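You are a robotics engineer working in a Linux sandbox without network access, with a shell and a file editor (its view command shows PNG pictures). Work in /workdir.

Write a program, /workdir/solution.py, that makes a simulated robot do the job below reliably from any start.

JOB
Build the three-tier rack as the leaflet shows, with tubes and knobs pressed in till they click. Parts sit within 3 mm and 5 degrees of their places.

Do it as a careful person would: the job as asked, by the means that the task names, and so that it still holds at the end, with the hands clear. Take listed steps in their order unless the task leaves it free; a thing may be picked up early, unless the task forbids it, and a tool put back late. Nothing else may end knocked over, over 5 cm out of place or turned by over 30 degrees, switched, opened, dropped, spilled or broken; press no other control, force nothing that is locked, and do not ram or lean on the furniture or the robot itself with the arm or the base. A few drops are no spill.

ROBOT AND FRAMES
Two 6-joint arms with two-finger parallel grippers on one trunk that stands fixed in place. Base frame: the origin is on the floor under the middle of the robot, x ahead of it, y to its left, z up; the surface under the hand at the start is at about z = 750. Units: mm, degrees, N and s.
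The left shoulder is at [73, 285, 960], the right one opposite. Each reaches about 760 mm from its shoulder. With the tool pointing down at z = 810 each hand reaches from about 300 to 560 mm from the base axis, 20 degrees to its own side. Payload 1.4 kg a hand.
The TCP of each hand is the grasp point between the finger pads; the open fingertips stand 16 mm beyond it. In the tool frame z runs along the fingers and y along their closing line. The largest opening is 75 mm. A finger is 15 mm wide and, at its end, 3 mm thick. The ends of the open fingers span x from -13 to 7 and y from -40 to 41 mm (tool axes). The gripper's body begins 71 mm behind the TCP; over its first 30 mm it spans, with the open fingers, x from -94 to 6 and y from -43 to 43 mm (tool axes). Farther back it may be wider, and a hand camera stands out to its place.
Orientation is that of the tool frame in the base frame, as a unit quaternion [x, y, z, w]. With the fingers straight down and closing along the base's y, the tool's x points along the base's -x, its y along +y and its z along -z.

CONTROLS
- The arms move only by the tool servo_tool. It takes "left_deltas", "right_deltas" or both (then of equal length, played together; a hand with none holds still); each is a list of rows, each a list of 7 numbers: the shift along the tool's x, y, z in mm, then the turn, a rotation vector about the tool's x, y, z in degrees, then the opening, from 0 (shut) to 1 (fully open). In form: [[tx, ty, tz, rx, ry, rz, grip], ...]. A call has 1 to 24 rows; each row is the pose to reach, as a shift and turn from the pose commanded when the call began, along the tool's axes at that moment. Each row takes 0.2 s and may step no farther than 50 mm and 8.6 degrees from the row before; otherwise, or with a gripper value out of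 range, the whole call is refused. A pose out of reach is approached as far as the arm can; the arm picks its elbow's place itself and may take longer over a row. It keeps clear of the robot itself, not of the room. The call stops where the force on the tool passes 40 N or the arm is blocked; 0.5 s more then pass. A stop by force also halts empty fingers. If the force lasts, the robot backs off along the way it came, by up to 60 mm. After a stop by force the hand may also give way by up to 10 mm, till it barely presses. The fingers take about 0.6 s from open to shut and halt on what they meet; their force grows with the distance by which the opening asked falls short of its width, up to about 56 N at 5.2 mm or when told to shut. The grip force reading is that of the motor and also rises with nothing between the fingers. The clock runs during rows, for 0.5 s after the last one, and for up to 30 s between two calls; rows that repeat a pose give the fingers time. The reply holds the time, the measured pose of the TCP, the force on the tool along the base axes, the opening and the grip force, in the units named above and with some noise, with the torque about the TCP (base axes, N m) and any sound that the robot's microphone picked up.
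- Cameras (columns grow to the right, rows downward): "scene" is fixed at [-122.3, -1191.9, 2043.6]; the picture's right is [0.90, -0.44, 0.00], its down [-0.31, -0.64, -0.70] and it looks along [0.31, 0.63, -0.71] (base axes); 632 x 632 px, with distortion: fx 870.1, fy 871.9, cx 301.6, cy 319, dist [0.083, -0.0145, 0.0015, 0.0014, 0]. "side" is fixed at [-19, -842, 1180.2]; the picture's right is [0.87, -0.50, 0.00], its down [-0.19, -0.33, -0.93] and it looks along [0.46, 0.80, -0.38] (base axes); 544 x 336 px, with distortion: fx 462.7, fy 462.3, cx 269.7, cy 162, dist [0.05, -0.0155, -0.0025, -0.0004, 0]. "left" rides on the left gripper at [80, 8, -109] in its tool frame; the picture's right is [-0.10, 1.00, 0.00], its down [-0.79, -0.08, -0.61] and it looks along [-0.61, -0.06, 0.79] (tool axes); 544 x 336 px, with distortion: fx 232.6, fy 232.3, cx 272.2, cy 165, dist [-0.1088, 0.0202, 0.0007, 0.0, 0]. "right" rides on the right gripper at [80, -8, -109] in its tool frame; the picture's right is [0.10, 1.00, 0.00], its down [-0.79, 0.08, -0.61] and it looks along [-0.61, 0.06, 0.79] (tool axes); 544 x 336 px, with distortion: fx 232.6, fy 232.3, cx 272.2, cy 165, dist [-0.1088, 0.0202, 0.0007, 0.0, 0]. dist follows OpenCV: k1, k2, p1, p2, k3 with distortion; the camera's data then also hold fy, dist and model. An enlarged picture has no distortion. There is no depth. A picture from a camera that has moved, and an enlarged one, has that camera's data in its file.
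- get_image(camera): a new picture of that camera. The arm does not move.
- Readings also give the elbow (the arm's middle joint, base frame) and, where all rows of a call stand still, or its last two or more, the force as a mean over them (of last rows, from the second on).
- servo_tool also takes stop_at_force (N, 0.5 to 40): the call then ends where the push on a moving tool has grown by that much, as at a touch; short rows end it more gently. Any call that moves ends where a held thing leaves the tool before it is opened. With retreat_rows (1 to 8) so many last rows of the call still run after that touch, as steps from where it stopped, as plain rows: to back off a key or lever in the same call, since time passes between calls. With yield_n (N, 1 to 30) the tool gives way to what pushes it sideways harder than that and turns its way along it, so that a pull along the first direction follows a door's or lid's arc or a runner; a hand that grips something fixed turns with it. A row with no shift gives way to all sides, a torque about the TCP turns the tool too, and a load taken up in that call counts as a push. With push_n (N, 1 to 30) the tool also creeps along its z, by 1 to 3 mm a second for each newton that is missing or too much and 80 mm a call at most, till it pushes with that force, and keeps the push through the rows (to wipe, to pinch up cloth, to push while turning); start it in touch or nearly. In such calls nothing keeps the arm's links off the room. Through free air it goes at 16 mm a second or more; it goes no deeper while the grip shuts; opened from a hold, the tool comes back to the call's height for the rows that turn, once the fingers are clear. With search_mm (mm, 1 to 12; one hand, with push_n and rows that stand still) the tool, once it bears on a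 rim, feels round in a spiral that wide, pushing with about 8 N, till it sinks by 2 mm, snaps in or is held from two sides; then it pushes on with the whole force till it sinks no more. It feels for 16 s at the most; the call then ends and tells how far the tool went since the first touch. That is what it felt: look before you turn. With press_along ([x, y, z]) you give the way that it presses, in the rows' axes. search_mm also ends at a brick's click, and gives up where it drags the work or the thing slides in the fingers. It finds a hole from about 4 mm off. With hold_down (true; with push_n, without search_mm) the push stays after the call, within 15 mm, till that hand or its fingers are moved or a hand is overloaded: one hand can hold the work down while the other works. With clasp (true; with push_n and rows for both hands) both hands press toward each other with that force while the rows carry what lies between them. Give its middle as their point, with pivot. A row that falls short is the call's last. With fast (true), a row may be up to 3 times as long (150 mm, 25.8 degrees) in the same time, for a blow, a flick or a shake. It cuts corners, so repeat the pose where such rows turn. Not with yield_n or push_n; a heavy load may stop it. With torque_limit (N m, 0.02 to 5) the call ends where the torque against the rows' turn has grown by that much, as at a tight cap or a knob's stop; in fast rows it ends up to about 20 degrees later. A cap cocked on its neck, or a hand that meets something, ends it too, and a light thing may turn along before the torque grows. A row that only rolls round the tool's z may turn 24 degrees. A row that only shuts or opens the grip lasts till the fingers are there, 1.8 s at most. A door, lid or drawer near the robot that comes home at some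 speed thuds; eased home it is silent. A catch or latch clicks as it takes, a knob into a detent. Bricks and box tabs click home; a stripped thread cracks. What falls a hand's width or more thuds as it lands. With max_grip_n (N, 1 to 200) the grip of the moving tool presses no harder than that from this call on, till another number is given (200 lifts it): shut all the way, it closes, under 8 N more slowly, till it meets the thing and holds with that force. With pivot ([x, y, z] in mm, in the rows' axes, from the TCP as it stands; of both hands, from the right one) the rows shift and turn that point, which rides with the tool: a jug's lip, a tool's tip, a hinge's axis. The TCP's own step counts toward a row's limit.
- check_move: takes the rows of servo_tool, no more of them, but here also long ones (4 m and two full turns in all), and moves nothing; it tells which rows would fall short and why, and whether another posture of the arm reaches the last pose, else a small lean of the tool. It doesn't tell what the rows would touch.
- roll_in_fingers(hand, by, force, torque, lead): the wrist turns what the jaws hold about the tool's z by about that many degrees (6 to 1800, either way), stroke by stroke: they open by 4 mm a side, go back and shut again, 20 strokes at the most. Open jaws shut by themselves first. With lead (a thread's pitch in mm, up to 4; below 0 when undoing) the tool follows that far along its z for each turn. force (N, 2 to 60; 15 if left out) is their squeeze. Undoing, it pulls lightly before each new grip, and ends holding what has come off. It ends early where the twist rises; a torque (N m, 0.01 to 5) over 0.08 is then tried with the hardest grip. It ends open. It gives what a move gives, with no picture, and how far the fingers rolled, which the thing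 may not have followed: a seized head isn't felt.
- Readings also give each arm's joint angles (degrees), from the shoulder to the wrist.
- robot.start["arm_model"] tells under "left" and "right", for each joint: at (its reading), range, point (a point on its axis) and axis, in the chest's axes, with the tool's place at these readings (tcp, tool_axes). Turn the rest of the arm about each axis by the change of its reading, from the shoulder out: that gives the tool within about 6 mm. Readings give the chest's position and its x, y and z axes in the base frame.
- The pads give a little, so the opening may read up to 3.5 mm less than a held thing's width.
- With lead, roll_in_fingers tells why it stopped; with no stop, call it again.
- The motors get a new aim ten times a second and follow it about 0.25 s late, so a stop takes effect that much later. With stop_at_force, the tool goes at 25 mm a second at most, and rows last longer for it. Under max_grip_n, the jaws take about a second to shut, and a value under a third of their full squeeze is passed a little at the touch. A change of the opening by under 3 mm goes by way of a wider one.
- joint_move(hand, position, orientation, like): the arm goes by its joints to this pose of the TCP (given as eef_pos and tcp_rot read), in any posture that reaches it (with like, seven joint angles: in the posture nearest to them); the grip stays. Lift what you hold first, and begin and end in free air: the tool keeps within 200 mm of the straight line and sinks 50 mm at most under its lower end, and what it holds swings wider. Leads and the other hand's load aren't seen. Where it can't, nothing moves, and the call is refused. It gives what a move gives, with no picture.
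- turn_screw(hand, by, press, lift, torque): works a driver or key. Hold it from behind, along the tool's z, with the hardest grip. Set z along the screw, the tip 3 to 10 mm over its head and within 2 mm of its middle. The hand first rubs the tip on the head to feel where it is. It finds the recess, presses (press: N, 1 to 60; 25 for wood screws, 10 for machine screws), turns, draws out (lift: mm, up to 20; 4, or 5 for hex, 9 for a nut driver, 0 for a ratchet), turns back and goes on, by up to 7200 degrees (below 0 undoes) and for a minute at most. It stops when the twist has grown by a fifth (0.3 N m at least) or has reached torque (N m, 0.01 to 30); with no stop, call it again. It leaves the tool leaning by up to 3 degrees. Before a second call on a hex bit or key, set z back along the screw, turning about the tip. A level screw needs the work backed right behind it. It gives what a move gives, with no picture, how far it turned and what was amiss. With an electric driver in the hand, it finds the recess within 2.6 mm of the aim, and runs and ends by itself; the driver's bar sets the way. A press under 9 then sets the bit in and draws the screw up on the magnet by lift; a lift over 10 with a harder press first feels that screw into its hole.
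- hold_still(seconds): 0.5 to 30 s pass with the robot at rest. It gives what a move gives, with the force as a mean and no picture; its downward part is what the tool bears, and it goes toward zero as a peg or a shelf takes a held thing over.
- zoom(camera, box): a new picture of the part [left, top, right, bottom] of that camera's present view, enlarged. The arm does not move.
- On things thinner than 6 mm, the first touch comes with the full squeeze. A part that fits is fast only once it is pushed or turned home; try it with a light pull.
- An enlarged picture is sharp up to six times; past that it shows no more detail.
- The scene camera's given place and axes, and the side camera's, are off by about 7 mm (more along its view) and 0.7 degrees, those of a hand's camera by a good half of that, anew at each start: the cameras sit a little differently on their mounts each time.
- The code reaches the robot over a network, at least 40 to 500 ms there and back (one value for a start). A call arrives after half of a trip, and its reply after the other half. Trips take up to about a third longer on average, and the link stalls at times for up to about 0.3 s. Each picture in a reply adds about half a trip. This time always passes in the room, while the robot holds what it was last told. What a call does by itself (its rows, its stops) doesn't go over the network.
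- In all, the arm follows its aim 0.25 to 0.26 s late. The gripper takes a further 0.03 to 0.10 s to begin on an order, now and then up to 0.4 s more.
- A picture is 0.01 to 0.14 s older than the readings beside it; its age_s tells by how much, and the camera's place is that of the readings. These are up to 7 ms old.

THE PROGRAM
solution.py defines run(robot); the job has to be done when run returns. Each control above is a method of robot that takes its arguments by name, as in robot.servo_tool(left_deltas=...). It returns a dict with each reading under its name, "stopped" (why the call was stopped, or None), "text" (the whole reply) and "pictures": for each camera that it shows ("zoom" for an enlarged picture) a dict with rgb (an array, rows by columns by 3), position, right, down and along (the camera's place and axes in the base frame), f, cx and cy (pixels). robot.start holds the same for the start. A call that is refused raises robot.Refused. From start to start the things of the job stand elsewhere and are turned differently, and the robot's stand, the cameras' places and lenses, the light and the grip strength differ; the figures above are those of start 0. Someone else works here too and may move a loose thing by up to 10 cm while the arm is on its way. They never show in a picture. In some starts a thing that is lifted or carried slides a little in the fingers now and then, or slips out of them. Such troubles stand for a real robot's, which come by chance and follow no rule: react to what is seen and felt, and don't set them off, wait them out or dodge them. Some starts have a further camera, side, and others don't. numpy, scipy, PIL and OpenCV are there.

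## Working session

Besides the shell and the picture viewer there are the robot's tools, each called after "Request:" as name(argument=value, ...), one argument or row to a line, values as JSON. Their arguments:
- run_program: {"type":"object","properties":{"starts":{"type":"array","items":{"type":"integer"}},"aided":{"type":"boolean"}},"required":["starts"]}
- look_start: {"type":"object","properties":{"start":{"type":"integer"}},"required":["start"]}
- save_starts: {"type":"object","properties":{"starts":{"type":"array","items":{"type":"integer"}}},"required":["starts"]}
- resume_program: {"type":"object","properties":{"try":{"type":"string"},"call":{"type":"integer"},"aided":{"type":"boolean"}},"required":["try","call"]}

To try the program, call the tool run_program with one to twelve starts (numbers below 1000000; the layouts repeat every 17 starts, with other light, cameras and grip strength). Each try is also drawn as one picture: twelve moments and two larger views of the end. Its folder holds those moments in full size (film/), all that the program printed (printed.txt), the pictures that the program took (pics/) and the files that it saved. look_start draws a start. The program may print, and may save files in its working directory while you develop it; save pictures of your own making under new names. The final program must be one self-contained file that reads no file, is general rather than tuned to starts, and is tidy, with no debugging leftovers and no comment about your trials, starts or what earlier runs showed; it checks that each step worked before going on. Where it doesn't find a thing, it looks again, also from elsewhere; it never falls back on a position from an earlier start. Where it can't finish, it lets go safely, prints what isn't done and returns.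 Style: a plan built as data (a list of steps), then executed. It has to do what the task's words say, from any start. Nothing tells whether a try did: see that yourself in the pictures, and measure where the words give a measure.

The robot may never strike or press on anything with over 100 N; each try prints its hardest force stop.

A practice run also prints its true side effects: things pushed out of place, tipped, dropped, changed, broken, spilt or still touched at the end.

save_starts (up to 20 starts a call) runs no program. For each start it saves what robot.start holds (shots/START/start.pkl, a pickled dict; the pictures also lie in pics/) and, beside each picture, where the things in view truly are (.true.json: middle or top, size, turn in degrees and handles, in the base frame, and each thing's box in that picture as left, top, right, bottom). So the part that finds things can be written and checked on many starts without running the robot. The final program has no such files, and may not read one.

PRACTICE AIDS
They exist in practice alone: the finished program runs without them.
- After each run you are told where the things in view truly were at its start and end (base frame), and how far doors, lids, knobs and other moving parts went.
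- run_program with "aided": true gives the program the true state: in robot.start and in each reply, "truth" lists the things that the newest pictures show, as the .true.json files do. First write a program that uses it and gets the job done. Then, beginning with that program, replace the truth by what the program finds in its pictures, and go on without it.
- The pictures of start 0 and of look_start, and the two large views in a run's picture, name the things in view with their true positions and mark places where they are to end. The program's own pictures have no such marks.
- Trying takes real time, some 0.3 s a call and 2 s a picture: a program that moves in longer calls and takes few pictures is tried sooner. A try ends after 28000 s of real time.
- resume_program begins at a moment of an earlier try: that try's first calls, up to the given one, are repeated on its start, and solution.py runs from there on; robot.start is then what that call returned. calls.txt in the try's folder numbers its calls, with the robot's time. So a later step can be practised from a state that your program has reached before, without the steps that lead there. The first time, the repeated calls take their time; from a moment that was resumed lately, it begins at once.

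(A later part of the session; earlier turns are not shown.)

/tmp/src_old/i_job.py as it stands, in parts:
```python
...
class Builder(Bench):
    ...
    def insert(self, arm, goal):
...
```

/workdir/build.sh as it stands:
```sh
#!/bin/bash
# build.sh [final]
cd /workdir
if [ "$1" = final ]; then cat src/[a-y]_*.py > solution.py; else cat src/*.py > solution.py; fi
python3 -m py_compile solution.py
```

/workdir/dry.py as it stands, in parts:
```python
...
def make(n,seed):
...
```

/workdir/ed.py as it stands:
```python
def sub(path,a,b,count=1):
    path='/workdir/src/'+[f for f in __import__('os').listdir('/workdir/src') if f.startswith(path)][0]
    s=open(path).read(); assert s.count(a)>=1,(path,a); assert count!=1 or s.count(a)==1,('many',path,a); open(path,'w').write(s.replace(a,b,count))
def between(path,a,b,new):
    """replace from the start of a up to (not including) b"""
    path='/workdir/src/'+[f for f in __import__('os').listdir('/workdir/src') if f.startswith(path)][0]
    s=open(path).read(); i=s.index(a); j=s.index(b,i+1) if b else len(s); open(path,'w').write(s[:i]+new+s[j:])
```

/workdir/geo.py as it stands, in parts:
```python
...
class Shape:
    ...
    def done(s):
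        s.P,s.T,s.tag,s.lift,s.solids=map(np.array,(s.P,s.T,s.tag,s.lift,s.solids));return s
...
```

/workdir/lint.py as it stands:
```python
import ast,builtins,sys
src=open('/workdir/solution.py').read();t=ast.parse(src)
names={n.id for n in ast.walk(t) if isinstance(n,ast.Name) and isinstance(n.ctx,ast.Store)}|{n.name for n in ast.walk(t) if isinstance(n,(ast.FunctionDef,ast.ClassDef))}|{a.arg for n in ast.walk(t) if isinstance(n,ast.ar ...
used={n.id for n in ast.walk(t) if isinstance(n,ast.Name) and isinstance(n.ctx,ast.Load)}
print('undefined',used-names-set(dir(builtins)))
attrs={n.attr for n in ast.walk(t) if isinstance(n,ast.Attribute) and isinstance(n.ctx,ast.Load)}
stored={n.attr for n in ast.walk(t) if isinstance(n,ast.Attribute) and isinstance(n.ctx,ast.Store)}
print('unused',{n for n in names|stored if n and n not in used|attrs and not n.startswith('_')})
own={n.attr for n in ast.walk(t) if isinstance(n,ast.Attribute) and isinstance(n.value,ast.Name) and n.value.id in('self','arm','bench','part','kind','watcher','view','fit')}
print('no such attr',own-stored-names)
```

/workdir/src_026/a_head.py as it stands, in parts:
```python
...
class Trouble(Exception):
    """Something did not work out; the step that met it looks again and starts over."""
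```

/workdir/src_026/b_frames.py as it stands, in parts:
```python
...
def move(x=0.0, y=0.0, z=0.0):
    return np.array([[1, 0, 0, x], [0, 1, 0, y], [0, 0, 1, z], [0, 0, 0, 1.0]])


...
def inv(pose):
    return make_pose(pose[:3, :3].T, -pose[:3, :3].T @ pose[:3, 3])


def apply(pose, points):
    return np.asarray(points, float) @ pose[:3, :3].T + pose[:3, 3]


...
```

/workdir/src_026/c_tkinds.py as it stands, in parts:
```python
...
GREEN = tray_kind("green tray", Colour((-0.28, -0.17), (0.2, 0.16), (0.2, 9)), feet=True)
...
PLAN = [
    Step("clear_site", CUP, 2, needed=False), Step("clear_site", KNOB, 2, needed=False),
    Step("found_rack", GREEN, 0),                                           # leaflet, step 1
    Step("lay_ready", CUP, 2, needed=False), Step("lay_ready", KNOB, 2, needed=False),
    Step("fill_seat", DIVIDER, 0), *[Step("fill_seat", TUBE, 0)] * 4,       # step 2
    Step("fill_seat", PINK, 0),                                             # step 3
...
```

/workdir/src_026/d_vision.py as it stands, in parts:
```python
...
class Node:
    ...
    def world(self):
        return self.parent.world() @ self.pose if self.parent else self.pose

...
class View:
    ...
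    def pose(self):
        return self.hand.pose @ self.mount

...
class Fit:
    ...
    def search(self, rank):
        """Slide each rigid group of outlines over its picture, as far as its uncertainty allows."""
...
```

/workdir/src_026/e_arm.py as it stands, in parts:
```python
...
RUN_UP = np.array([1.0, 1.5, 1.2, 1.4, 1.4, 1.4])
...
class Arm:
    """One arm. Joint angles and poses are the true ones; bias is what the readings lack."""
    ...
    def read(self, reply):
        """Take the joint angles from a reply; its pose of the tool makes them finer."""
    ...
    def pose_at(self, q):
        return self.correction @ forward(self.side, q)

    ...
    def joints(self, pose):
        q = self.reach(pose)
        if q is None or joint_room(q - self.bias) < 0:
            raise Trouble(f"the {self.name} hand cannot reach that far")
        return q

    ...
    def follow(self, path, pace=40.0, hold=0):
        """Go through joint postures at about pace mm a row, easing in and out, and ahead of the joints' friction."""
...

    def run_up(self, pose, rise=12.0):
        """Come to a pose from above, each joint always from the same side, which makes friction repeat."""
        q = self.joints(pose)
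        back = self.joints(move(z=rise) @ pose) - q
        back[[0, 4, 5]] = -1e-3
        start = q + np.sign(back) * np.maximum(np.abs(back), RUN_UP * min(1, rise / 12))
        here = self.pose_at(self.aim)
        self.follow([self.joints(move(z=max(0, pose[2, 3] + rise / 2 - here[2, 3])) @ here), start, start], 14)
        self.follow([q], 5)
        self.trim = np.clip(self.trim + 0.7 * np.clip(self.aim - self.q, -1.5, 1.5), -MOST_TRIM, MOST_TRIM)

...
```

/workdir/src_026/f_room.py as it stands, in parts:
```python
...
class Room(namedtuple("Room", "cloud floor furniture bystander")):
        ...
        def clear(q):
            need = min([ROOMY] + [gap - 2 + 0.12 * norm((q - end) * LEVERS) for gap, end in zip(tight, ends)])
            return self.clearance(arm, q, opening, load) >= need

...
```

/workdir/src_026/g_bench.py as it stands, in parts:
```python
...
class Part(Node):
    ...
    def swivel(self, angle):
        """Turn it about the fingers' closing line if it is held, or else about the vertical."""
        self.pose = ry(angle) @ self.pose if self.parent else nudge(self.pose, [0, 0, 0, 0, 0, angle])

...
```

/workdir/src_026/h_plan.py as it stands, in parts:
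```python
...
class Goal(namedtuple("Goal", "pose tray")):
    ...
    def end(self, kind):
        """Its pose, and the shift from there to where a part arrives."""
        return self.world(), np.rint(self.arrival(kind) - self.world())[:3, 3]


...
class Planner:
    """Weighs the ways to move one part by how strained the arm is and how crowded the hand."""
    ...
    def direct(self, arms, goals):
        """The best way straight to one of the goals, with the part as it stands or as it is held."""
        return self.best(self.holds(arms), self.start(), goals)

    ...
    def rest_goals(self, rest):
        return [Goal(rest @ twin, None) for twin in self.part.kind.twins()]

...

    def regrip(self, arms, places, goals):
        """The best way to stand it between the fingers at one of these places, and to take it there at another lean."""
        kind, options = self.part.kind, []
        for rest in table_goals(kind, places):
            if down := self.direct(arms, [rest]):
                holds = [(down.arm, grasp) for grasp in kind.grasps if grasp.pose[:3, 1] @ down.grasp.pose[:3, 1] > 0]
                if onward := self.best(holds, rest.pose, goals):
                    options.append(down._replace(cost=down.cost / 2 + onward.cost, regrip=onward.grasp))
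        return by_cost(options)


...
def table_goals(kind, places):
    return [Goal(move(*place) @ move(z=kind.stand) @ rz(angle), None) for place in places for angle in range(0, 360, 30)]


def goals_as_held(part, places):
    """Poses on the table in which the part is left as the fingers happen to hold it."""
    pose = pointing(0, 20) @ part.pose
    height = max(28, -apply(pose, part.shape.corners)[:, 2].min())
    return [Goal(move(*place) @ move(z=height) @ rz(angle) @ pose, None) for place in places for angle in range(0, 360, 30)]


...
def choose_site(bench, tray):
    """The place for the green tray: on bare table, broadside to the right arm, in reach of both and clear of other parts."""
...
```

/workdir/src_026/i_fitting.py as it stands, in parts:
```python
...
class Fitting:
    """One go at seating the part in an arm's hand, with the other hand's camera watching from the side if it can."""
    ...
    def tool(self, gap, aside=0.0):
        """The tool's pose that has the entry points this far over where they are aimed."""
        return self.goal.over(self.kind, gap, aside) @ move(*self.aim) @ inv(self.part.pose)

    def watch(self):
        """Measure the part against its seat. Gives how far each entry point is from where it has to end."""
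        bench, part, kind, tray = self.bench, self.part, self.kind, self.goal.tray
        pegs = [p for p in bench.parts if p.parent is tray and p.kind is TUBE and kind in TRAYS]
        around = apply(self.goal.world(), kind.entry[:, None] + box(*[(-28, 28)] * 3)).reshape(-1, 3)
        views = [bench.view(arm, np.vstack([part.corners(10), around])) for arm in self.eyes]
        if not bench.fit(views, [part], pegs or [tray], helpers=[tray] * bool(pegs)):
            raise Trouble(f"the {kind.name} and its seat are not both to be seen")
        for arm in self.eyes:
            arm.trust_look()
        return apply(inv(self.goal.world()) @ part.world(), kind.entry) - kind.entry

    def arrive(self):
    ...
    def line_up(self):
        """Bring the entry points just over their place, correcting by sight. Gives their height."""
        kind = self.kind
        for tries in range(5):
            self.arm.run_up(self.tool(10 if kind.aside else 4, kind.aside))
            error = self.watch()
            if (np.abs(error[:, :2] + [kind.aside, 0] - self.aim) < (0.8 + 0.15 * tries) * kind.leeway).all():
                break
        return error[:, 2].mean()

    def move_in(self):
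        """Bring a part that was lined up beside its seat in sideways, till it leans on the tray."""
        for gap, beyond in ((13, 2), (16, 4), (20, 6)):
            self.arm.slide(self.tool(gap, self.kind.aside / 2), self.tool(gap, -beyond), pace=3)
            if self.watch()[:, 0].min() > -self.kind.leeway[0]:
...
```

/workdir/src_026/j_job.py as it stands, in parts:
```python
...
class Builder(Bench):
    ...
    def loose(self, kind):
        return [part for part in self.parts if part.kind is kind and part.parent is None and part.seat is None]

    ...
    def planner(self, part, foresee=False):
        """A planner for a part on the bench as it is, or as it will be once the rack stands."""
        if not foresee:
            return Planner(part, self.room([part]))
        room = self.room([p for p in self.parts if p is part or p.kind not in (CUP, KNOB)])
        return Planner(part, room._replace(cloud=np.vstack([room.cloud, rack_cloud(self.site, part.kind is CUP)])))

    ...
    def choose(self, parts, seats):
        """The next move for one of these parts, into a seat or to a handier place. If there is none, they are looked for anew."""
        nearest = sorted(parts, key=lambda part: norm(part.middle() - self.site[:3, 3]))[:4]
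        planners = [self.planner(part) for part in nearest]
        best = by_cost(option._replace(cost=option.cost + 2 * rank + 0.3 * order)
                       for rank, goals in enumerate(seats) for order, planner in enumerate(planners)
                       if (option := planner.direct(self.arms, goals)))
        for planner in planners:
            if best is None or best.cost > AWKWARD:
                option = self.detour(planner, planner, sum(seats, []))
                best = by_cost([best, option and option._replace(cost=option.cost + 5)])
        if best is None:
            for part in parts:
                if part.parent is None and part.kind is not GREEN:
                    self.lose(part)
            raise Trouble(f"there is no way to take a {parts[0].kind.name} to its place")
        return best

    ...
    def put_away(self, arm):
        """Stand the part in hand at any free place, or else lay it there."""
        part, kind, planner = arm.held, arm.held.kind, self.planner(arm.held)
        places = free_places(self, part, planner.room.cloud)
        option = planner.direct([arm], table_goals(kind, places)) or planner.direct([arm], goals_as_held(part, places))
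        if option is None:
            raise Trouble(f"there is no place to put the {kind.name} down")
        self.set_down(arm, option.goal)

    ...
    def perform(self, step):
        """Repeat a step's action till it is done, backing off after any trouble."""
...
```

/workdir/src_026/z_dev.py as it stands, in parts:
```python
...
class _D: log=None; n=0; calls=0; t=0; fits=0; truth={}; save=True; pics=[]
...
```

```bash
cd /workdir; cat > /tmp/w/lv.py <<'E'
import re,sys
f,kind,least=sys.argv[1],sys.argv[2],int(sys.argv[3])
for blk in open(f'runs/{f}/log.txt').read().split('======== STEP')[1:]:
    if f'fill_seat {kind}' in blk.split('\n')[0] and blk.count('] watch')>=least:
        for l in blk.split('\n'):
            if re.search(r'\] (watch|TROUBLE|PICK)|fill_seat',l):print(re.sub(r' +',' ',re.sub(r'inhand.*aim','aim',l))[:150])
E
python3 /tmp/w/lv.py 025_start83 divider 20; python3 /tmp/w/lv.py 024_start54 divider 16;  python3 /tmp/w/lv.py 025_start80 tube 14
```

```text
 11 fill_seat divider 1
[366 554s] PICK divider at [ 341.1 -182.8 780.2] right cost 0.4 pick [ 338.4 -182.7 795.7] hd 0 lean 21 place [ 338. 11.4 912.4] hd 45 lean 21 seat
[383 583s] watch 2 [[ 0.1 -0.1 54.7] [-0.3 -0.1 54.2]] rot [ 0.3 0.5 -0.2] miss [ 0.1 -0.4 0.5] aim [ 0. 0.]
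[387 587s] watch 2 [[ 1.4 -1.1 35.3] [ 1. -1.1 34.9]] rot [ 0.2 0.1 -0.2] miss [ 0. -1. 0.9] aim [ 0. 0.]
[391 592s] watch 2 [[ 0.1 -1.5 36.1] [ 0.2 -1.5 36.9]] rot [-0.5 -0. 0.1] miss [-0.7 -1. -0.8] aim [ 0. 0.]
[394 595s] watch 2 [[ 0.3 -2.4 23.6] [ 0.5 -2.1 31.5]] rot [-4.6 0.2 0.1] miss [ -5.2 -6.9 -10.9] aim [ 0. 0.]
[399 601s] watch 2 [[ 0.5 -6.3 39.6] [ 0.4 -6.2 36.1]] rot [ 2.1 0. -0. ] miss [ 0.4 0.2 -0.6] aim [-0.2 1.3]
[403 606s] watch 2 [[-0.2 1.9 35.6] [-0.3 1.9 35.2]] rot [ 0.2 0.1 -0.1] miss [ 0.3 0.5 0.7] aim [-0.2 1.3]
[406 609s] watch 2 [[ 0.2 0.5 30.1] [ 0.2 0.5 32.2]] rot [-1.2 0.1 -0. ] miss [ -2.3 -3.6 -10.2] aim [-0.2 1.3]
[411 615s] watch 2 [[ 1. -3.1 36.4] [ 1.4 -3.1 36.7]] rot [-0.2 -0.2 0.2] miss [ 0.8 -1.5 -1.4] aim [-0.9 1. ]
[415 620s] watch 2 [[-1. -0.4 36.1] [-1.3 -0.4 36.5]] rot [-0.2 0.1 -0.2] miss [-1. -0.8 -0.6] aim [-0.9 1. ]
[418 623s] watch 2 [[-0.6 -0.1 32.2] [-0.9 -0.1 33.9]] rot [-0.9 0.1 -0.2] miss [ -0.2 -0.8 -13.5] aim [-0.9 1. ]
[423 630s] watch 2 [[ 1.9 0.4 36.6] [ 1.9 0.4 36.6]] rot [ 0. -0.1 0. ] miss [ 0.4 -1.1 -1.7] aim [ 0.7 1.1]
[427 634s] watch 2 [[ 0.5 1.9 34.8] [ 0.4 1.9 34.4]] rot [ 0.2 0.1 -0.1] miss [ 0.1 0.6 1.1] aim [ 0.7 1.1]
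[430 638s] watch 2 [[ 0.5 -2.4 24.5] [ 0.5 -2.1 31.7]] rot [-4.2 0.2 -0. ] miss [-5.7 -5.7 -9.2] aim [ 0.7 1.1]
[435 644s] watch 2 [[-0.9 -6.2 39.3] [-1. -6.2 36.5]] rot [ 1.7 0. -0. ] miss [-2.1 -0.6 -1.1] aim [-0.2 2. ]
[439 648s] watch 2 [[ 1.6 2.1 37.9] [ 1.7 2.1 38.2]] rot [-0.2 -0.1 0.1] miss [ 1.7 -0.9 -1.7] aim [-0.2 2. ]
[443 653s] watch 2 [[ 0.3 1.2 35.8] [-0. 1.2 35.5]] rot [ 0.2 0.1 -0.2] miss [-0.4 -0.9 0.1] aim [-0.2 2. ]
[446 656s] watch 2 [[ 0.4 -2.5 20.5] [ 0.5 -1.8 32.2]] rot [-6.9 0.2 0. ] miss [-7.7 -9.7 -9.6] aim [-0.2 2. ]
[451 663s] watch 2 [[-0.1 -9.3 42.9] [-0.4 -9.1 36.2]] rot [ 3.9 -0.2 -0.1] miss [-0.6 0.2 -1.2] aim [-0.5 2. ]
[455 669s] watch 2 [[ 0.6 2.5 37.6] [ 0.9 2.5 37.3]] rot [ 0.2 -0.1 0.2] miss [ 1.3 -0.7 -1.2] aim [-0.5 2. ]
[459 674s] watch 2 [[ 0.3 0.9 35.2] [ 0.4 0.9 35.4]] rot [-0.1 0.1 0.1] miss [-0.1 -1.3 0.4] aim [-0.5 2. ]
[463 678s] watch 2 [[-0.6 2. 33.5] [-1.2 2. 33.2]] rot [ 0.2 0.2 -0.4] miss [-0.1 0.2 1.8] aim [-0.5 2. ]
[466 681s] watch 2 [[-0. 0.8 22.5] [-0.3 0.8 22.7]] rot [-0.1 0.2 -0.2] miss [-0.1 -1. -1.2] aim [-0.5 2. ]
[469 685s] watch 2 [[-0. -0.1 0.4] [ 0. -0.1 0.7]] rot [-0.2 0.1 0. ] miss [-0.7 -2. -3. ] aim [-0.5 2. ]
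[474 690s] watch 2 [[ 0.2 -0.2 0.3] [ 0. -0.2 0.6]] rot [-0.2 0.3 -0.1] miss [ 0.4 0.8 -0.6] aim [-0.5 2. ]
 5 fill_seat divider 0
[168 231s] PICK divider at [ 346.2 -354.8 780.9] right cost 0.1 pick [ 343.5 -354.7 796.4] hd 1 lean 20 place [337.8 -12.2 800. ] hd 45 lean 21 seat
[182 255s] watch 2 [[-0.9 -9.7 44.7] [-1.5 -9.4 52.2]] rot [-4.4 1. -0.4] miss [-0. -0.8 -0. ] aim [ 0. 0.]
[186 262s] watch 2 [[ 0.3 -2.2 35.6] [ 0.2 -2.2 36. ]] rot [-0.2 0.1 -0.1] miss [-1.1 -1.3 0.3] aim [ 0. 0.]
[190 266s] watch 2 [[ 0.3 -1. 37.1] [ 0.1 -1. 37.3]] rot [-0.1 0.2 -0.2] miss [-0.2 -0.9 -1.7] aim [ 0. 0.]
[193 269s] watch 2 [[ 0.7 -1.1 32.1] [ 0.5 -1.1 32.1]] rot [-0. 0.2 -0.1] miss [ -0. -1.5 -13.7] aim [ 0. 0.]
[198 275s] watch 2 [[ 0.3 -0.2 35.5] [ 0.4 -0.2 35. ]] rot [ 0.3 0. 0.1] miss [-0.3 -1.1 -0.1] aim [-0.4 0.6]
[202 279s] watch 2 [[-1.1 1.7 34.9] [-1. 1.7 34.2]] rot [ 0.4 -0. 0.1] miss [-0.1 1.1 1.1] aim [-0.4 0.6]
[206 283s] watch 2 [[-0.3 -0.6 35.4] [-0.4 -0.6 35.2]] rot [ 0.1 0.4 -0.1] miss [-0.6 -1. 0.4] aim [-0.4 0.6]
[214 296s] watch 2 [[-0.4 -0.1 36.3] [-0.3 -0.1 37. ]] rot [-0.4 -0.1 0.1] miss [-0.2 -0.9 -1.2] aim [-1. 0.6]
[218 300s] watch 2 [[ 0.3 1.3 36. ] [-0.3 1.3 35.5]] rot [ 0.3 0.3 -0.3] miss [ 1. -0.4 -0.1] aim [-1. 0.6]
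[222 304s] watch 2 [[-1.7 1.7 34.6] [-1.6 1.7 34.3]] rot [ 0.2 -0.1 0. ] miss [ 0.2 0.7 1.1] aim [-1. 0.6]
[225 307s] watch 2 [[-1.5 0.3 32.2] [-1.5 0.3 32.1]] rot [ 0. 0. 0.] miss [ -0.5 -0.2 -11.2] aim [-1. 0.6]
[230 313s] watch 2 [[ 1.2 -0.9 36.3] [ 1.4 -0.9 36.5]] rot [-0.1 0.1 0.1] miss [-0.8 -0.6 -0.9] aim [ 1.2 0.4]
[233 316s] watch 2 [[ 1.6 -1. 32.3] [ 1.7 -1. 32.5]] rot [-0.1 0.2 0. ] miss [ -0.3 -1.4 -13.3] aim [ 1.2 0.4]
[238 322s] watch 2 [[-0.8 0.8 36.3] [-0.5 0.8 36.4]] rot [-0. -0.1 0.2] miss [-0.9 -0.3 -1.1] aim [-0.4 1.6]
[241 325s] watch 2 [[ 0. 0.5 20.1] [ 0.3 0.5 20.4]] rot [-0.2 -0. 0.1] miss [-0.4 -0.9 -1.5] aim [-0.4 1.6]
[244 328s] watch 2 [[ 0.4 0.7 1.5] [ 0.1 0.7 1. ]] rot [ 0.3 0.5 -0.2] miss [-0. -1.2 -3.2] aim [-0.4 1.6]
[249 334s] watch 2 [[ 0.4 0.8 1.4] [ 0.3 0.8 0.7]] rot [ 0.4 0.2 -0.1] miss [ 1.7 0.6 1.8] aim [-0.4 1.6]
 7 fill_seat tube 0
[313 509s] PICK tube at [512.4 -72. 809.2] right cost 0.0 pick [511.3 -72.2 829. ] hd 20 lean 21 place [ 425.8 69.7 852.5] hd 35 lean 21 seat
[328 530s] watch 2 [[ 3.1 2.7 36.8]] rot [ 0.3 -0.4 -0.7] miss [-2.8 -2.3 1.8] aim [ 0. 0.]
[332 533s] watch 2 [[ 0.1 -1.5 15.4]] rot [-0.4 0.7 -0.2] miss [-1. 1. 1.1] aim [ 0. 0.]
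[336 535s] watch 2 [[-0.2 -0.2 16.2]] rot [ 0.1 -0.4 0. ] miss [ 0.4 0.1 2.8] aim [ 0. 0.]
[339 537s] watch 2 [[ 0.9 1.4 13.2]] rot [ 0.1 -0.8 0.2] miss [ 0.5 -1.3 -3.8] aim [ 0. 0.]
[344 541s] watch 2 [[-1. -0.2 20. ]] rot [ 0. -0.3 -0.2] miss [ 0.9 -0.5 -2.6] aim [-0.5 -0.9]
[347 543s] watch 2 [[ 0.8 1.5 13.2]] rot [ 0.4 -0.7 -0.2] miss [-0.1 -2. -8.9] aim [-0.5 -0.9]
[352 548s] watch 2 [[-1.2 -0.4 17.8]] rot [-0. -0.1 0.4] miss [ 0. -1.5 -0.1] aim [-1.6 -1.8]
[356 550s] watch 2 [[-1.7 -3. 15.4]] rot [-0.3 0.3 -0. ] miss [-0.4 0.8 2.7] aim [-1.6 -1.8]
[360 553s] watch 2 [[-0.5 0.4 21.9]] rot [ 0.1 -0.6 -0.1] miss [ 0.2 -1.8 -3.9] aim [-1.6 -1.8]
[364 555s] watch 2 [[-4. -3.6 14.9]] rot [-0.2 0.7 0.1] miss [ 1.1 1.9 2.7] aim [-1.6 -1.8]
[368 558s] watch 2 [[-1.4 -1.1 16.8]] rot [-0.2 0. -0. ] miss [-0.2 -0.9 1.3] aim [-1.6 -1.8]
[371 560s] watch 2 [[ 1.8 2. 14.7]] rot [ 0.4 -0.8 0. ] miss [-1.5 -3.9 -6.5] aim [-1.6 -1.8]
[376 564s] watch 2 [[-1.5 -2. 18.5]] rot [ 0.2 -0. -0.5] miss [ 0. -0. -2.8] aim [-1.5 -2. ]
[379 566s] watch 2 [[ 0.4 -0.3 10.7]] rot [ 0.4 -0.5 -0.1] miss [-0.9 -1.8 -5.5] aim [-1.5 -2. ]
[387 575s] watch 2 [[ 0.1 -0.1 0.1]] rot [ 0.5 -0.1 0. ] miss [ 0.4 -1. -3.4] aim [-1.5 -2. ]
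```

```bash
cd /workdir; grep -n "run_up" src/*.py; cat > /tmp/w/p1.py <<'E'
import sys;sys.path.insert(0,'/workdir')
from ed import *
sub('i_','''    def watch(self):
        """Measure the part against its seat. Gives how far each entry point is from where it has to end."""
''','''    def error(self):
        """How far each entry point is from where it has to end."""
        return apply(inv(self.goal.world()) @ self.part.world(), self.kind.entry) - self.kind.entry

    def watch(self):
        """Measure the part against its seat, and give the error."""
''')
sub('i_','''        return apply(inv(self.goal.world()) @ part.world(), kind.entry) - kind.entry
''','''        return self.error()
''')
sub('i_','''        """Bring the entry points just over their place, correcting by sight. Gives their height."""
        kind = self.kind
        for tries in range(5):
            self.arm.run_up(self.tool(10 if kind.aside else 4, kind.aside))
            error = self.watch()
            if (np.abs(error[:, :2] + [kind.aside, 0] - self.aim) < (0.8 + 0.15 * tries) * kind.leeway).all():
                break
        return error[:, 2].mean()
''','''        """Bring the entry points just over their place, correcting by sight. Gives their height."""
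        kind = self.kind
        for tries in range(5):
            if (sunk := kind.depth - self.error()[:, 2].min()) > 0:     # moving sideways from here would drag the rack
                self.arm.rise(sunk + 15)
            self.arm.run_up(self.tool(10 if kind.aside else 4, kind.aside))
            sideways = np.abs(self.watch()[:, :2] + [kind.aside, 0] - self.aim)
            if (sideways < (0.8 + 0.15 * tries) * kind.leeway).all():
                break
        if sideways.max() > 6:
            raise Trouble(f"the {kind.name} does not come over its seat")
        return self.error()[:, 2].mean()
''')
sub('e_','''    def run_up(self, pose, rise=12.0):
        """Come to a pose from above, each joint always from the same side, which makes friction repeat."""
        q = self.joints(pose)
        back = self.joints(move(z=rise) @ pose) - q
        back[[0, 4, 5]] = -1e-3
        start = q + np.sign(back) * np.maximum(np.abs(back), RUN_UP * min(1, rise / 12))
        here = self.pose_at(self.aim)
        self.follow([self.joints(move(z=max(0, pose[2, 3] + rise / 2 - here[2, 3])) @ here), start, start], 14)
''','''    def run_up(self, pose):
        """Come to a pose from above, each joint always from the same side, which makes friction repeat."""
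        q, here = self.joints(pose), self.pose_at(self.aim)
        for rise in (12, 16, 20):
            back = self.joints(move(z=rise) @ pose) - q
            back[[0, 4, 5]] = -1e-3
            start = q + np.sign(back) * np.maximum(np.abs(back), RUN_UP)
            if self.pose_at(start)[2, 3] > pose[2, 3] + 5:
                break
        self.follow([self.joints(move(z=max(0, pose[2, 3] + 6 - here[2, 3])) @ here), start, start], 14)
''')
E
python3 /tmp/w/p1.py; diff -r src src_026 | grep -c '^<'; cat dryall.sh; sed -n 1,60p dry.py
```

```text
src/e_arm.py:219:    def run_up(self, pose, rise=12.0):
src/i_fitting.py:54:            self.arm.run_up(self.tool(10 if kind.aside else 4, kind.aside))
22
#!/bin/bash
cd /workdir; for n in ${@:-0 1 2 3 4 5 6 7 8 9 10 11 12 13 14 15 16}; do echo $n; done | xargs -P2 -I{} sh -c 'timeout 250 python3 dry.py {} 2>&1 | grep -v "^Starting" | tail -3 || echo {} timeout' | sed -u 's/ diR[0-9.]* tuR[0-9.]* tuR[0-9.]* tuR[0-9.]* tuR[0-9.]*//g'
"""dry.py LAYOUT... : kinematic dry run of the plan (no vision) on true layouts with random knobs"""
import sys,os,json,time;os.makedirs('/tmp/w',exist_ok=True);os.chdir('/tmp/w');sys.path.insert(0,'/workdir')
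import solution as S
from solution import *
import pickle
S._D.save=False;S._D.stop=99;S._save=lambda *a:None;S.draw_map=lambda *a:None
V=os.environ.get('V');LOG=[]
def L(*a):
    t=' '.join(map(str,a));LOG.append(t)
    if V and (V=='2' or not t.startswith(('travel','grip','watch','push','picked'))):print(t[:200],flush=True)
S.L=L
ref=pickle.load(open('/workdir/dryref.pkl','rb'))
def make(n,seed):
    st=pickle.load(open(f'/workdir/shots/{n}/start.pkl','rb'))
    class R:start=st;Refused=KeyError
    b=Builder(R);T=json.load(open(f'/workdir/shots/{n}/pics/000_scene.true.json'))['things']
    sh=np.mean([t['centre'] for t in T if 'tube' in t['name']],0)[:2]-[532.5,-350]
    for t in T:
        k=[k for k in KINDS if k.name.split()[0] in t['name']];k=DIVIDER if 'divider' in t['name'] else k[0]
        z={TUBE:772,DIVIDER:758,CUP:750}.get(k,796);P=move(*t['centre'][:2],z)@rz(t['yaw'])
        if k is DIVIDER:P=move(*t['centre'][:2],z)@rz(90)
        if k is CUP:P=P@move(-4)
        b.parts.append(Part(k,P))
    rng=np.random.default_rng(seed*100+n);b.note_stands()
    if seed==0:
        for k in pickle.load(open("/workdir/knobs.pkl","rb"))[n]:
            if k[3]<20:b.parts.append(Part(KNOB,move(*k[:2],k[2]-2)))
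    while b.missing(KNOB):
        p=rng.uniform((300,-450),(690,-60))
        if p[0]>630 and p[1]>-280:continue
        p+=sh
        if norm(b.room().cloud[:,:2]-p).min()>24:b.parts.append(Part(KNOB,move(*p,768)))
    b.space=cv2.warpAffine(ref,np.float32([[1,0,sh[0]/5],[0,1,sh[1]/5]]),ref.shape[::-1])
    b.floor=TABLE+55;b.block=np.r_[sh+[532.5,-350],772];b.furniture=furniture([sh+[532.5,-350]])
    for a in b.arms:a.calibrated=True;a.note(posture(a.side,*PARKED));a.aim=a.q;a.command=a.q
    return b
ROWS=[0]
def send(s,cs):
    cs=list(cs);ROWS[0]+=len(cs)+3;s.command=cs[-1]
    s.opening=s.grip if s.grip>0 else s.grasp.width-1
    if not getattr(s,'pushing',0):s.note(cs[-1])
Arm.send=send;Arm.command_for=lambda s,q:q
def push(s,f,p):s.heard=True
Arm.push=push
Bench.view=lambda s,a,p=None:ROWS.__setitem__(0,ROWS[0]+2)
def nosearch(*a,**k):raise SystemExit('SEARCH '+[l for l in LOG if l.startswith('TROUBLE')][-1]+f' {sys.argv[1]} step {S._D.n}')
Bench.search=nosearch
Bench.fit=lambda s,*a,**k:True
ov=S.viewpoint;NOVIEW=[]
def vp(*a):
    r=ov(*a)
    if r is None:NOVIEW.append(S._D.n)
    return r
S.viewpoint=vp
if __name__=='__main__':
  for n in map(int,sys.argv[1:]):
    LOG.clear();NOVIEW.clear();ROWS[0]=0;t=time.time();b=make(n,int(os.environ.get('SEED',0)));S._D.n=-1;res='ok'
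    try:
        b.site=choose_site(b,b.loose(GREEN)[0])
        for step in PLAN:b.perform(step)
```

```bash
cd /workdir; cat > /tmp/w/p2.py <<'E'
import sys;sys.path.insert(0,'/workdir')
from ed import *
sub('e_','''        for rise in (12, 16, 20):
            back = self.joints(move(z=rise) @ pose) - q
            back[[0, 4, 5]] = -1e-3
            start = q + np.sign(back) * np.maximum(np.abs(back), RUN_UP)
''','''        back = self.joints(move(z=12) @ pose) - q
        back[[0, 4, 5]] = -1e-3
        for stretch in (1, 1.35, 1.7):
            start = q + np.sign(back) * np.maximum(stretch * np.abs(back), RUN_UP)
''')
E
python3 /tmp/w/p2.py; ./build.sh; cat > /tmp/w/d3.py <<'E'
import sys;sys.path.insert(0,'/workdir')
from dry import *
out=[]
o=Arm.run_up
def ru(s,pose):
    q=s.joints(pose);back=s.joints(move(z=12)@pose)-q;back[[0,4,5]]=-1e-3
    e=lambda q:apply(s.pose_at(q)@s.held.pose,s.held.kind.entry)[:,2]
    st=q+np.sign(back)*np.maximum(np.abs(back),RUN_UP)
    out.append(f'{s.held.kind.name[:2]}{s.pose_at(st)[2,3]-pose[2,3]:.0f}/{(e(st)-e(q)).min():.0f}')
    o(s,pose)
Arm.run_up=ru
for n in map(int,sys.argv[1:]):
    out.clear();b=make(n,0);S._D.n=-1;b.site=choose_site(b,b.loose(GREEN)[0])
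    for step in PLAN:b.perform(step)
    print(n,*out)
E
cd /tmp/w; (timeout 200 python3 d3.py 0 4 2>&1 | tail -3) & (timeout 200 python3 d3.py 9 12 2>&1 | tail -3); wait
```

```text
0 di14/13 tu18/18 tu17/17 tu16/16 tu14/14 pi22/18 di21/19 tu7/7 tu4/4 tu3/3 tu4/4 cr6/4 di10/10 kn12/12 kn9/9 kn9/9 kn7/7 cu8/8 cu11/11
4 di14/14 tu18/18 tu18/18 tu15/15 tu15/15 pi18/16 di21/20 tu6/6 tu6/6 tu3/3 tu3/3 cr8/6 di10/10 kn12/12 kn12/12 kn8/8 kn9/9 cu10/10 cu7/7
9 di14/14 tu18/18 tu18/18 tu15/15 tu15/15 pi23/18 di21/20 tu6/6 tu5/5 tu3/3 tu3/3 cr7/7 di10/9 kn12/12 kn11/11 kn8/8 kn8/8 cu9/10 cu8/7
12 di18/17 tu15/15 tu21/21 tu17/17 tu18/19 pi18/16 di9/9 tu6/6 tu6/6 tu4/4 tu3/3 cr6/6 di12/12 kn10/10 kn10/10 kn10/10 kn6/6 cu10/9 cu9/10
```

```bash
cd /tmp/w; cat > d4.py <<'E'
import sys;sys.path.insert(0,'/workdir')
from dry import *
oa=Fitting.arrive;rng=np.random.default_rng(int(sys.argv[1]));done=set();out=[]
def arr(s):
    oa(s)
    if s.part not in done:
        done.add(s.part);a=rng.choice([-18,18,-10,10]);s.part.swivel(a);out.append(f'{s.kind.name[:2]}{a}')
Fitting.arrive=arr
orr=Arm.rise
def rise(s,h):
    if h not in(45,55,65):out.append(f'^{h:.0f}')
    orr(s,h)
Arm.rise=rise
for n in map(int,sys.argv[1:]):
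    out.clear();b=make(n,0);S._D.n=-1;b.site=choose_site(b,b.loose(GREEN)[0])
    for step in PLAN:b.perform(step)
    print(n,*out)
E
(timeout 250 python3 d4.py 0 4 2>&1 | tail -8|cut -c1-220) & (timeout 250 python3 d4.py 9 12 2>&1 | tail -8|cut -c1-220); wait
```

```text
    for step in PLAN:b.perform(step)
                     ~~~~~~~~~^^^^^^
  File "/workdir/solution.py", line 2593, in _per
    _perform(s,step)
    ~~~~~~~~^^^^^^^^
  File "/workdir/solution.py", line 2449, in perform
    raise Trouble(f"the {step.kind.name} did not get to its place")
solution.Trouble: the pink tray did not get to its place
    for step in PLAN:b.perform(step)
                     ~~~~~~~~~^^^^^^
  File "/workdir/solution.py", line 2593, in _per
    _perform(s,step)
    ~~~~~~~~^^^^^^^^
  File "/workdir/solution.py", line 2449, in perform
    raise Trouble(f"the {step.kind.name} did not get to its place")
solution.Trouble: the divider did not get to its place
```

```bash
cd /tmp/w; cat > d4.py <<'E'
import sys;sys.path.insert(0,'/workdir')
from dry import *
oa=Fitting.arrive;done=set();out=[];AN=eval(os.environ.get('AN','[-18,18,-10,10]'))
def arr(s):
    oa(s)
    if s.part not in done:
        done.add(s.part);a=rng.choice(AN);s.part.swivel(a);out.append(f'{s.kind.name[:2]}{a}')
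Fitting.arrive=arr
orr=Arm.rise
def rise(s,h):
    if h not in(45,55,65):out.append(f'^{h:.0f}')
    orr(s,h)
Arm.rise=rise
S.print=lambda *a:out.append('!')
for n in map(int,sys.argv[1:]):
    out.clear();LOG.clear();done.clear();rng=np.random.default_rng(n+100*int(os.environ.get('K',0)));b=make(n,0);S._D.n=-1;b.site=choose_site(b,b.loose(GREEN)[0])
    try:
        for step in PLAN:b.perform(step)
        print(n,'ok',*out)
    except (Trouble,SystemExit) as e:
        print(n,'FAIL',*out[-12:],e)
        i=max(i for i,l in enumerate(LOG) if 'STEP' in l)
        for l in [l for l in LOG[i:] if l.startswith(('PICK','TROUBLE'))][:3]:print('    ',l[:170])
E
(timeout 250 python3 d4.py 0 4 2>&1 | tail -12|cut -c1-220) & (timeout 250 python3 d4.py 9 12 2>&1 | tail -12|cut -c1-220); wait; grep -h inhand /workdir/runs/0[12]*/log.txt | grep watch | sed -E 's/.*inhand \[([^]]*)\].*/\1/' | awk 'NF==6{a=$5<0?-$5:$5; h[int(a/3)*3]++} END{for(k in h)print k,h[k]}' | sort -n | tr '\n' ';'
```

```text
0 FAIL tu-10 tu18 tu18 pi-18 ^24 ! ! ! ! ! ! ! the pink tray did not get to its place
     PICK pink tray at [ 564.  156.  777.] left cost 1.4 pick [ 513.8  121.4  783.5] hd -84 lean 21 place [338.5 -70.9 892.5] hd -30 lean 21 seat
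     TROUBLE Trouble('the left hand cannot reach that far') fill_seat|carry_out|run|enter|line_up|run_up|joints
     TROUBLE Trouble('there is no way to take a pink tray to its place') fill_seat|choose
4 FAIL tu-10 tu10 pi10 di10 tu-18 ! ! ! ! ! ! ! the tube did not get to its place
     PICK tube at [ 505. -328.  809.] right cost 0.0 pick [ 503.9 -327.8  828.8] hd -10 lean 21 place [ 316.5   87.2  961.8] hd 55 lean 21 seat
     TROUBLE Trouble('the right hand cannot reach that far') fill_seat|carry_out|run|enter|line_up|run_up|joints
     TROUBLE Trouble('there is no way to take a tube to its place') fill_seat|choose
9 ok di18 tu10 tu10 tu18 tu-18 pi-10 di-10 tu10 tu-10 ! tu-10 tu10 cr10 di10 kn10 kn-10 ! kn10 kn-18 ! cu-18 ! cu10
12 FAIL tu10 tu-18 pi-18 ^25 di-18 ! ! ! ! ! ! ! the divider did not get to its place
     PICK divider at [ 295. -150.  781.] right cost 1.9 pick [ 293.3 -150.   796.8] hd 0 lean 12 place [ 319.2   88.6  908.8] hd 60 lean 12 seat
     TROUBLE Trouble('the right hand cannot reach that far') fill_seat|carry_out|run|enter|line_up|run_up|joints
     TROUBLE Trouble('there is no way to take a divider to its place') fill_seat|choose
0 5093;3 8;6 12;9 6;
```

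```bash
cd /workdir; cat > /tmp/w/sl.py <<'E'
import re,glob,numpy as np
N=0;picks=0
for f in sorted(glob.glob('runs/0*/log.txt')):
    last=None;kind=None;seen=False
    for l in open(f):
        m=re.search(r'PICK (\w+)',l)
        if m:kind=m.group(1);last=None;picks+=1;seen=True
        m=re.search(r'\] (picked|watch).*inhand \[([^]]*)\]',l)
        if m:
            try:v=np.array(m.group(2).split(),float)
            except:continue
            if last is not None and last[0]!='done' and (abs(v[4]-last[1][4])>3 or np.hypot(v[0]-last[1][0],v[2]-last[1][2])>3.5):print(f[5:-8],l.split()[0],kind,last[0],last[1][[0,2,4]],'->',v[[0,2,4]])
            if m.group(1)=='picked' and abs(v[4])>5:print(f[5:-8],l.split()[0],kind,'at pick',v[[0,2,4]])
            last=(m.group(1),v)
        if 'slipped out' in l:print(f[5:-8],l.split()[0],kind,'slipped out')
    N+=seen
print(N,picks)
E
python3 /tmp/w/sl.py | cut -c1-120 | tail -70
```

```text
014_start12 [330 divider watch [ 0.4 -1.4  0.2] -> [0.1 2.7 0. ]
017_start17 [592 cream picked [ 1.2 -1.   0.1] -> [1.5 0.8 4.4]
017_start26 [872 knob watch [ 1.  -2.4  1.5] -> [ 0.8 -2.9 -3.6]
017_start27 [809 knob watch [ 0.1 -2.1  0.3] -> [ 2.7 -5.5  9.4]
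018_start18 [140 cup at pick [ 2.6  3.3 17.6]
018_start23 [482 tube watch [ 1.2 -3.3  0.7] -> [0.9 1.6 0.9]
018_start25 [229 cup at pick [ 3.7 12.1  7.5]
018_start25 [284 divider picked [ 0.5 -2.1  0.4] -> [ 0.1  3.2 -0.2]
018_start25 [340 divider watch [ 0.1  2.9 -0.2] -> [ 0.1  6.4 -0.2]
018_start25 [949 divider watch [ 0.9 -0.7 -1.5] -> [ 0.7  2.9 -3.7]
018_start25 [952 divider watch [ 0.7  2.9 -3.7] -> [ 0.2  0.8 -0.5]
018_start31 [234 divider picked [  0.6 -10.7   0.4] -> [ 0.3 -2.7  0.1]
018_start31 [340 divider picked [ 0.5 -9.2  0.4] -> [ 0.3 -4.2  0. ]
018_start33 [208 cup at pick [14.3 -9.4 -5.1]
018_start33 [252 divider picked [ 0.5 -4.   0.1] -> [ 0.1 -0.  -0.3]
018_start33 [471 divider picked [ 0.7 -3.2  0.4] -> [ 0.2  4.6 -0.2]
018_start33 [678 divider picked [ 0.4 -3.6 -0. ] -> [ 0.1  2.1 -0.2]
021_start24 [311 divider picked [ 0.7 -4.3  0.5] -> [-0.   1.6 -0.4]
021_start24 [525 divider picked [ 1.2 -0.9  1. ] -> [-0.1 13.4 -0.3]
021_start24 [752 divider picked [0.4 1.1 0. ] -> [ 0.   5.6 -0.1]
021_start25 [158 divider picked [ 0.4 -5.2  0.4] -> [ 0.2 -1.3 -0.2]
021_start25 [345 pink watch [ 0.1 -0.6 -0.3] -> [ 0.1  4.5 -0.4]
022_start18 [388 divider picked [ 0.1  0.2 -0.2] -> [-0.2  4.7 -0.4]
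022_start19 [843 knob watch [-0.6 -4.4 -0.1] -> [-0.1  3.1  0.1]
022_start21 [844 cup at pick [ -4.2  -9.9 -10.7]
022_start21 [848 cup picked [ -4.2  -9.9 -10.7] -> [ 1.6 -3.3 -0.1]
022_start23 [419 tube watch [ 1.1 -3.1  0.6] -> [ 3.6 -2.3  3.9]
022_start23 [922 knob at pick [-2.6 -7.8 -6.7]
022_start23 [1129 knob at pick [ 14.2  -9.1 -21.5]
022_start25 [136 green slipped out
022_start25 [411 divider picked [ 0.4 -4.7  0.3] -> [ 0.1  0.4 -0.1]
022_start25 [700 divider picked [  0.6 -11.2   0.7] -> [-0.1 13.6 -0.3]
022_start28 [187 divider watch [-0.1 -0.2 -0.5] -> [-0.1  5.7 -0.5]
022_start28 [234 divider watch [-0.   5.6 -0.4] -> [-0.2 -1.3 -0.6]
023_start40 [417 divider picked [ 0.1 -0.7 -0.1] -> [-0.1  5.5 -0.5]
023_start40 [493 tube picked [-1.5  2.3  2.1] -> [ 1.3 -3.2  0.7]
023_start44 [190 divider picked [ 0.6 -6.   0.2] -> [ 0.2  1.8 -0.1]
023_start44 [648 divider picked [ 0.4 -2.5 -0.1] -> [0.1 1.6 0. ]
023_start46 [620 divider picked [ 0.5 -3.4  0.3] -> [0.1 3.2 0. ]
024_start51 [414 divider picked [-0.6  5.9 -0.8] -> [ 0.1 -0.5 -0.4]
024_start54 [182 divider picked [ 0.6 -8.   0.7] -> [ 0.1  0.  -0.2]
024_start54 [460 divider picked [ 0.6 -6.3  0.8] -> [ 0.1 -0.3 -0.1]
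024_start56 [127 divider picked [ 0.4 -2.4 -0.2] -> [-0.   5.2 -0.6]
024_start63 [590 cream picked [ 1.7 -0.1 -0.2] -> [ 2.8  4.  10.9]
024_start63 [639 divider picked [ 0.3 -0.3 -0.2] -> [ 0.2  4.7 -0.2]
024_start63 [877 cup at pick [-1.7 -0.6 -7.5]
024_start67 [611 divider picked [ 0.4 -5.  -0.7] -> [-0.1  2.  -0.3]
025_start73 [208 divider watch [-0.   0.8 -0.4] -> [ 0.2 -2.8 -0.3]
025_start73 [211 divider watch [ 0.2 -2.8 -0.3] -> [-0.   0.7 -0.4]
025_start73 [415 divider picked [ 0.3 -1.3 -0.2] -> [-0.   7.3 -0.3]
025_start75 [289 divider picked [  0.7 -12.2   0.5] -> [ 0.   1.2 -0.3]
025_start75 [502 divider picked [ 0.4 -3.2  0.1] -> [ 0.1  1.1 -0.2]
025_start75 [705 divider picked [ 0.4 -0.7 -0.2] -> [0.1 3.6 0. ]
025_start77 [301 tube picked [-0.7  3.9  2.7] -> [ 1.9 -1.8  0.7]
025_start77 [376 tube picked [-0.1  3.7  2.1] -> [ 3.3 -1.5  1.2]
025_start80 [515 divider picked [ 0.2 -0.2 -0.1] -> [-0.1  6.7 -0.5]
027_start89 [205 divider picked [ 0.2 -1.   0.1] -> [-0.   3.6 -0.1]
027_start89 [435 divider picked [ 0.3 -1.9  0.3] -> [0.1 2.9 0.3]
027_start89 [599 cream picked [-1.8 -2.1  0.5] -> [ 3.   0.2 -0. ]
027_start89 [637 divider picked [ 0.2 -1.   0.1] -> [-0.2  3.2  0.3]
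027_start99 [623 divider picked [-0.1  2.3 -0.3] -> [ 0.1 -5.4 -0.4]
70 1333
```

```bash
cd /workdir; cat > /tmp/w/p3.py <<'E'
import sys;sys.path.insert(0,'/workdir')
from ed import *
sub('h_','''    def regrip(self, arms, places, goals):''','''    def back(self, arms):
        """The way to put it back where it was taken from, if it is in hand."""
        return self.part.parent and self.direct(arms, self.rest_goals(self.part.lay))

    def regrip(self, arms, places, goals):''')
sub('j_','''        if best is None:
            for part in parts:
                if part.parent is None''','''        best = best or planners[0].back(self.arms)
        if best is None:
            for part in parts:
                if part.parent is None''')
sub('j_','''        """Stand the part in hand at any free place, or else lay it there."""''','''        """Stand the part in hand at any free place, or else lay it there or put it back."""''')
sub('j_','''        option = planner.direct([arm], table_goals(kind, places)) or planner.direct([arm], goals_as_held(part, places))
''','''        option = (planner.direct([arm], table_goals(kind, places)) or planner.direct([arm], goals_as_held(part, places))
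                  or planner.back([arm]))
''')
E
python3 /tmp/w/p3.py; ./build.sh; cd /tmp/w; (timeout 280 python3 d4.py 0 4 1 2>&1 | tail -12|cut -c1-220) & (timeout 280 python3 d4.py 12 7 14 2>&1 | tail -12|cut -c1-220); wait
```

```text
0 FAIL ! di-18 tu-18 ! tu-18 ! ! ! ! ! ! ! the tube did not get to its place
     PICK tube at [ 560. -378.  809.] right cost 0.0 pick [ 558.9 -377.8  828.8] hd -10 lean 21 place [ 284.8   65.7  961.8] hd 50 lean 21 seat
     TROUBLE Trouble('the right hand cannot reach that far') fill_seat|carry_out|run|enter|line_up|run_up|joints
     TROUBLE Trouble('there is no way to take a tube to its place') fill_seat|choose
4 ok di-10 tu10 tu10 tu-10 tu10 pi10 di10 tu-18 ! tu18 tu-10 tu18 cr18 di-10 ! kn10 kn-10 ! kn-18 ! kn-10 ! cu10 cu-18 !
1 ok di18 tu-10 tu10 tu10 tu-18 pi-18 di10 tu10 tu-18 ! tu18 tu10 cr18 di18 kn10 kn18 kn18 kn-10 cu-10 cu-18 !
12 ok di-10 tu18 tu10 tu10 tu-18 pi-18 ^25 di-18 ! tu-18 ! tu-10 ! tu18 tu18 cr-18 ^24 ! di10 kn-10 ! kn-10 ! kn-18 ! kn-18 cu10 cu18
7 FAIL pi10 di10 tu-18 ! tu-18 ! ! ! ! ! ! ! the tube did not get to its place
     PICK tube at [ 560. -378.  809.] right cost 0.4 pick [ 558.7 -377.8  828.7] hd -10 lean 26 place [433.1  -0.2 961.7] hd 70 lean 26 seat
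     TROUBLE Trouble('the right hand cannot reach that far') fill_seat|carry_out|run|enter|line_up|run_up|joints
     TROUBLE Trouble('there is no way to take a tube to its place') fill_seat|choose
14 ok di-18 tu10 tu-10 tu18 tu-18 pi-10 di18 tu10 tu18 tu-10 tu-18 cr-10 di-18 ! kn10 kn-18 ! kn-10 kn10 cu18 cu10
```

```bash
cd /workdir; python3 lint.py 2>&1 | tail -5; cp -r src src_028
```

```text
undefined set()
unused {'clear_site', 'persistent_id', 'fill_seat', 'lay_ready', 'glob', 'found_rack', 'persistent_load', 'pics'}
no such attr set()
```

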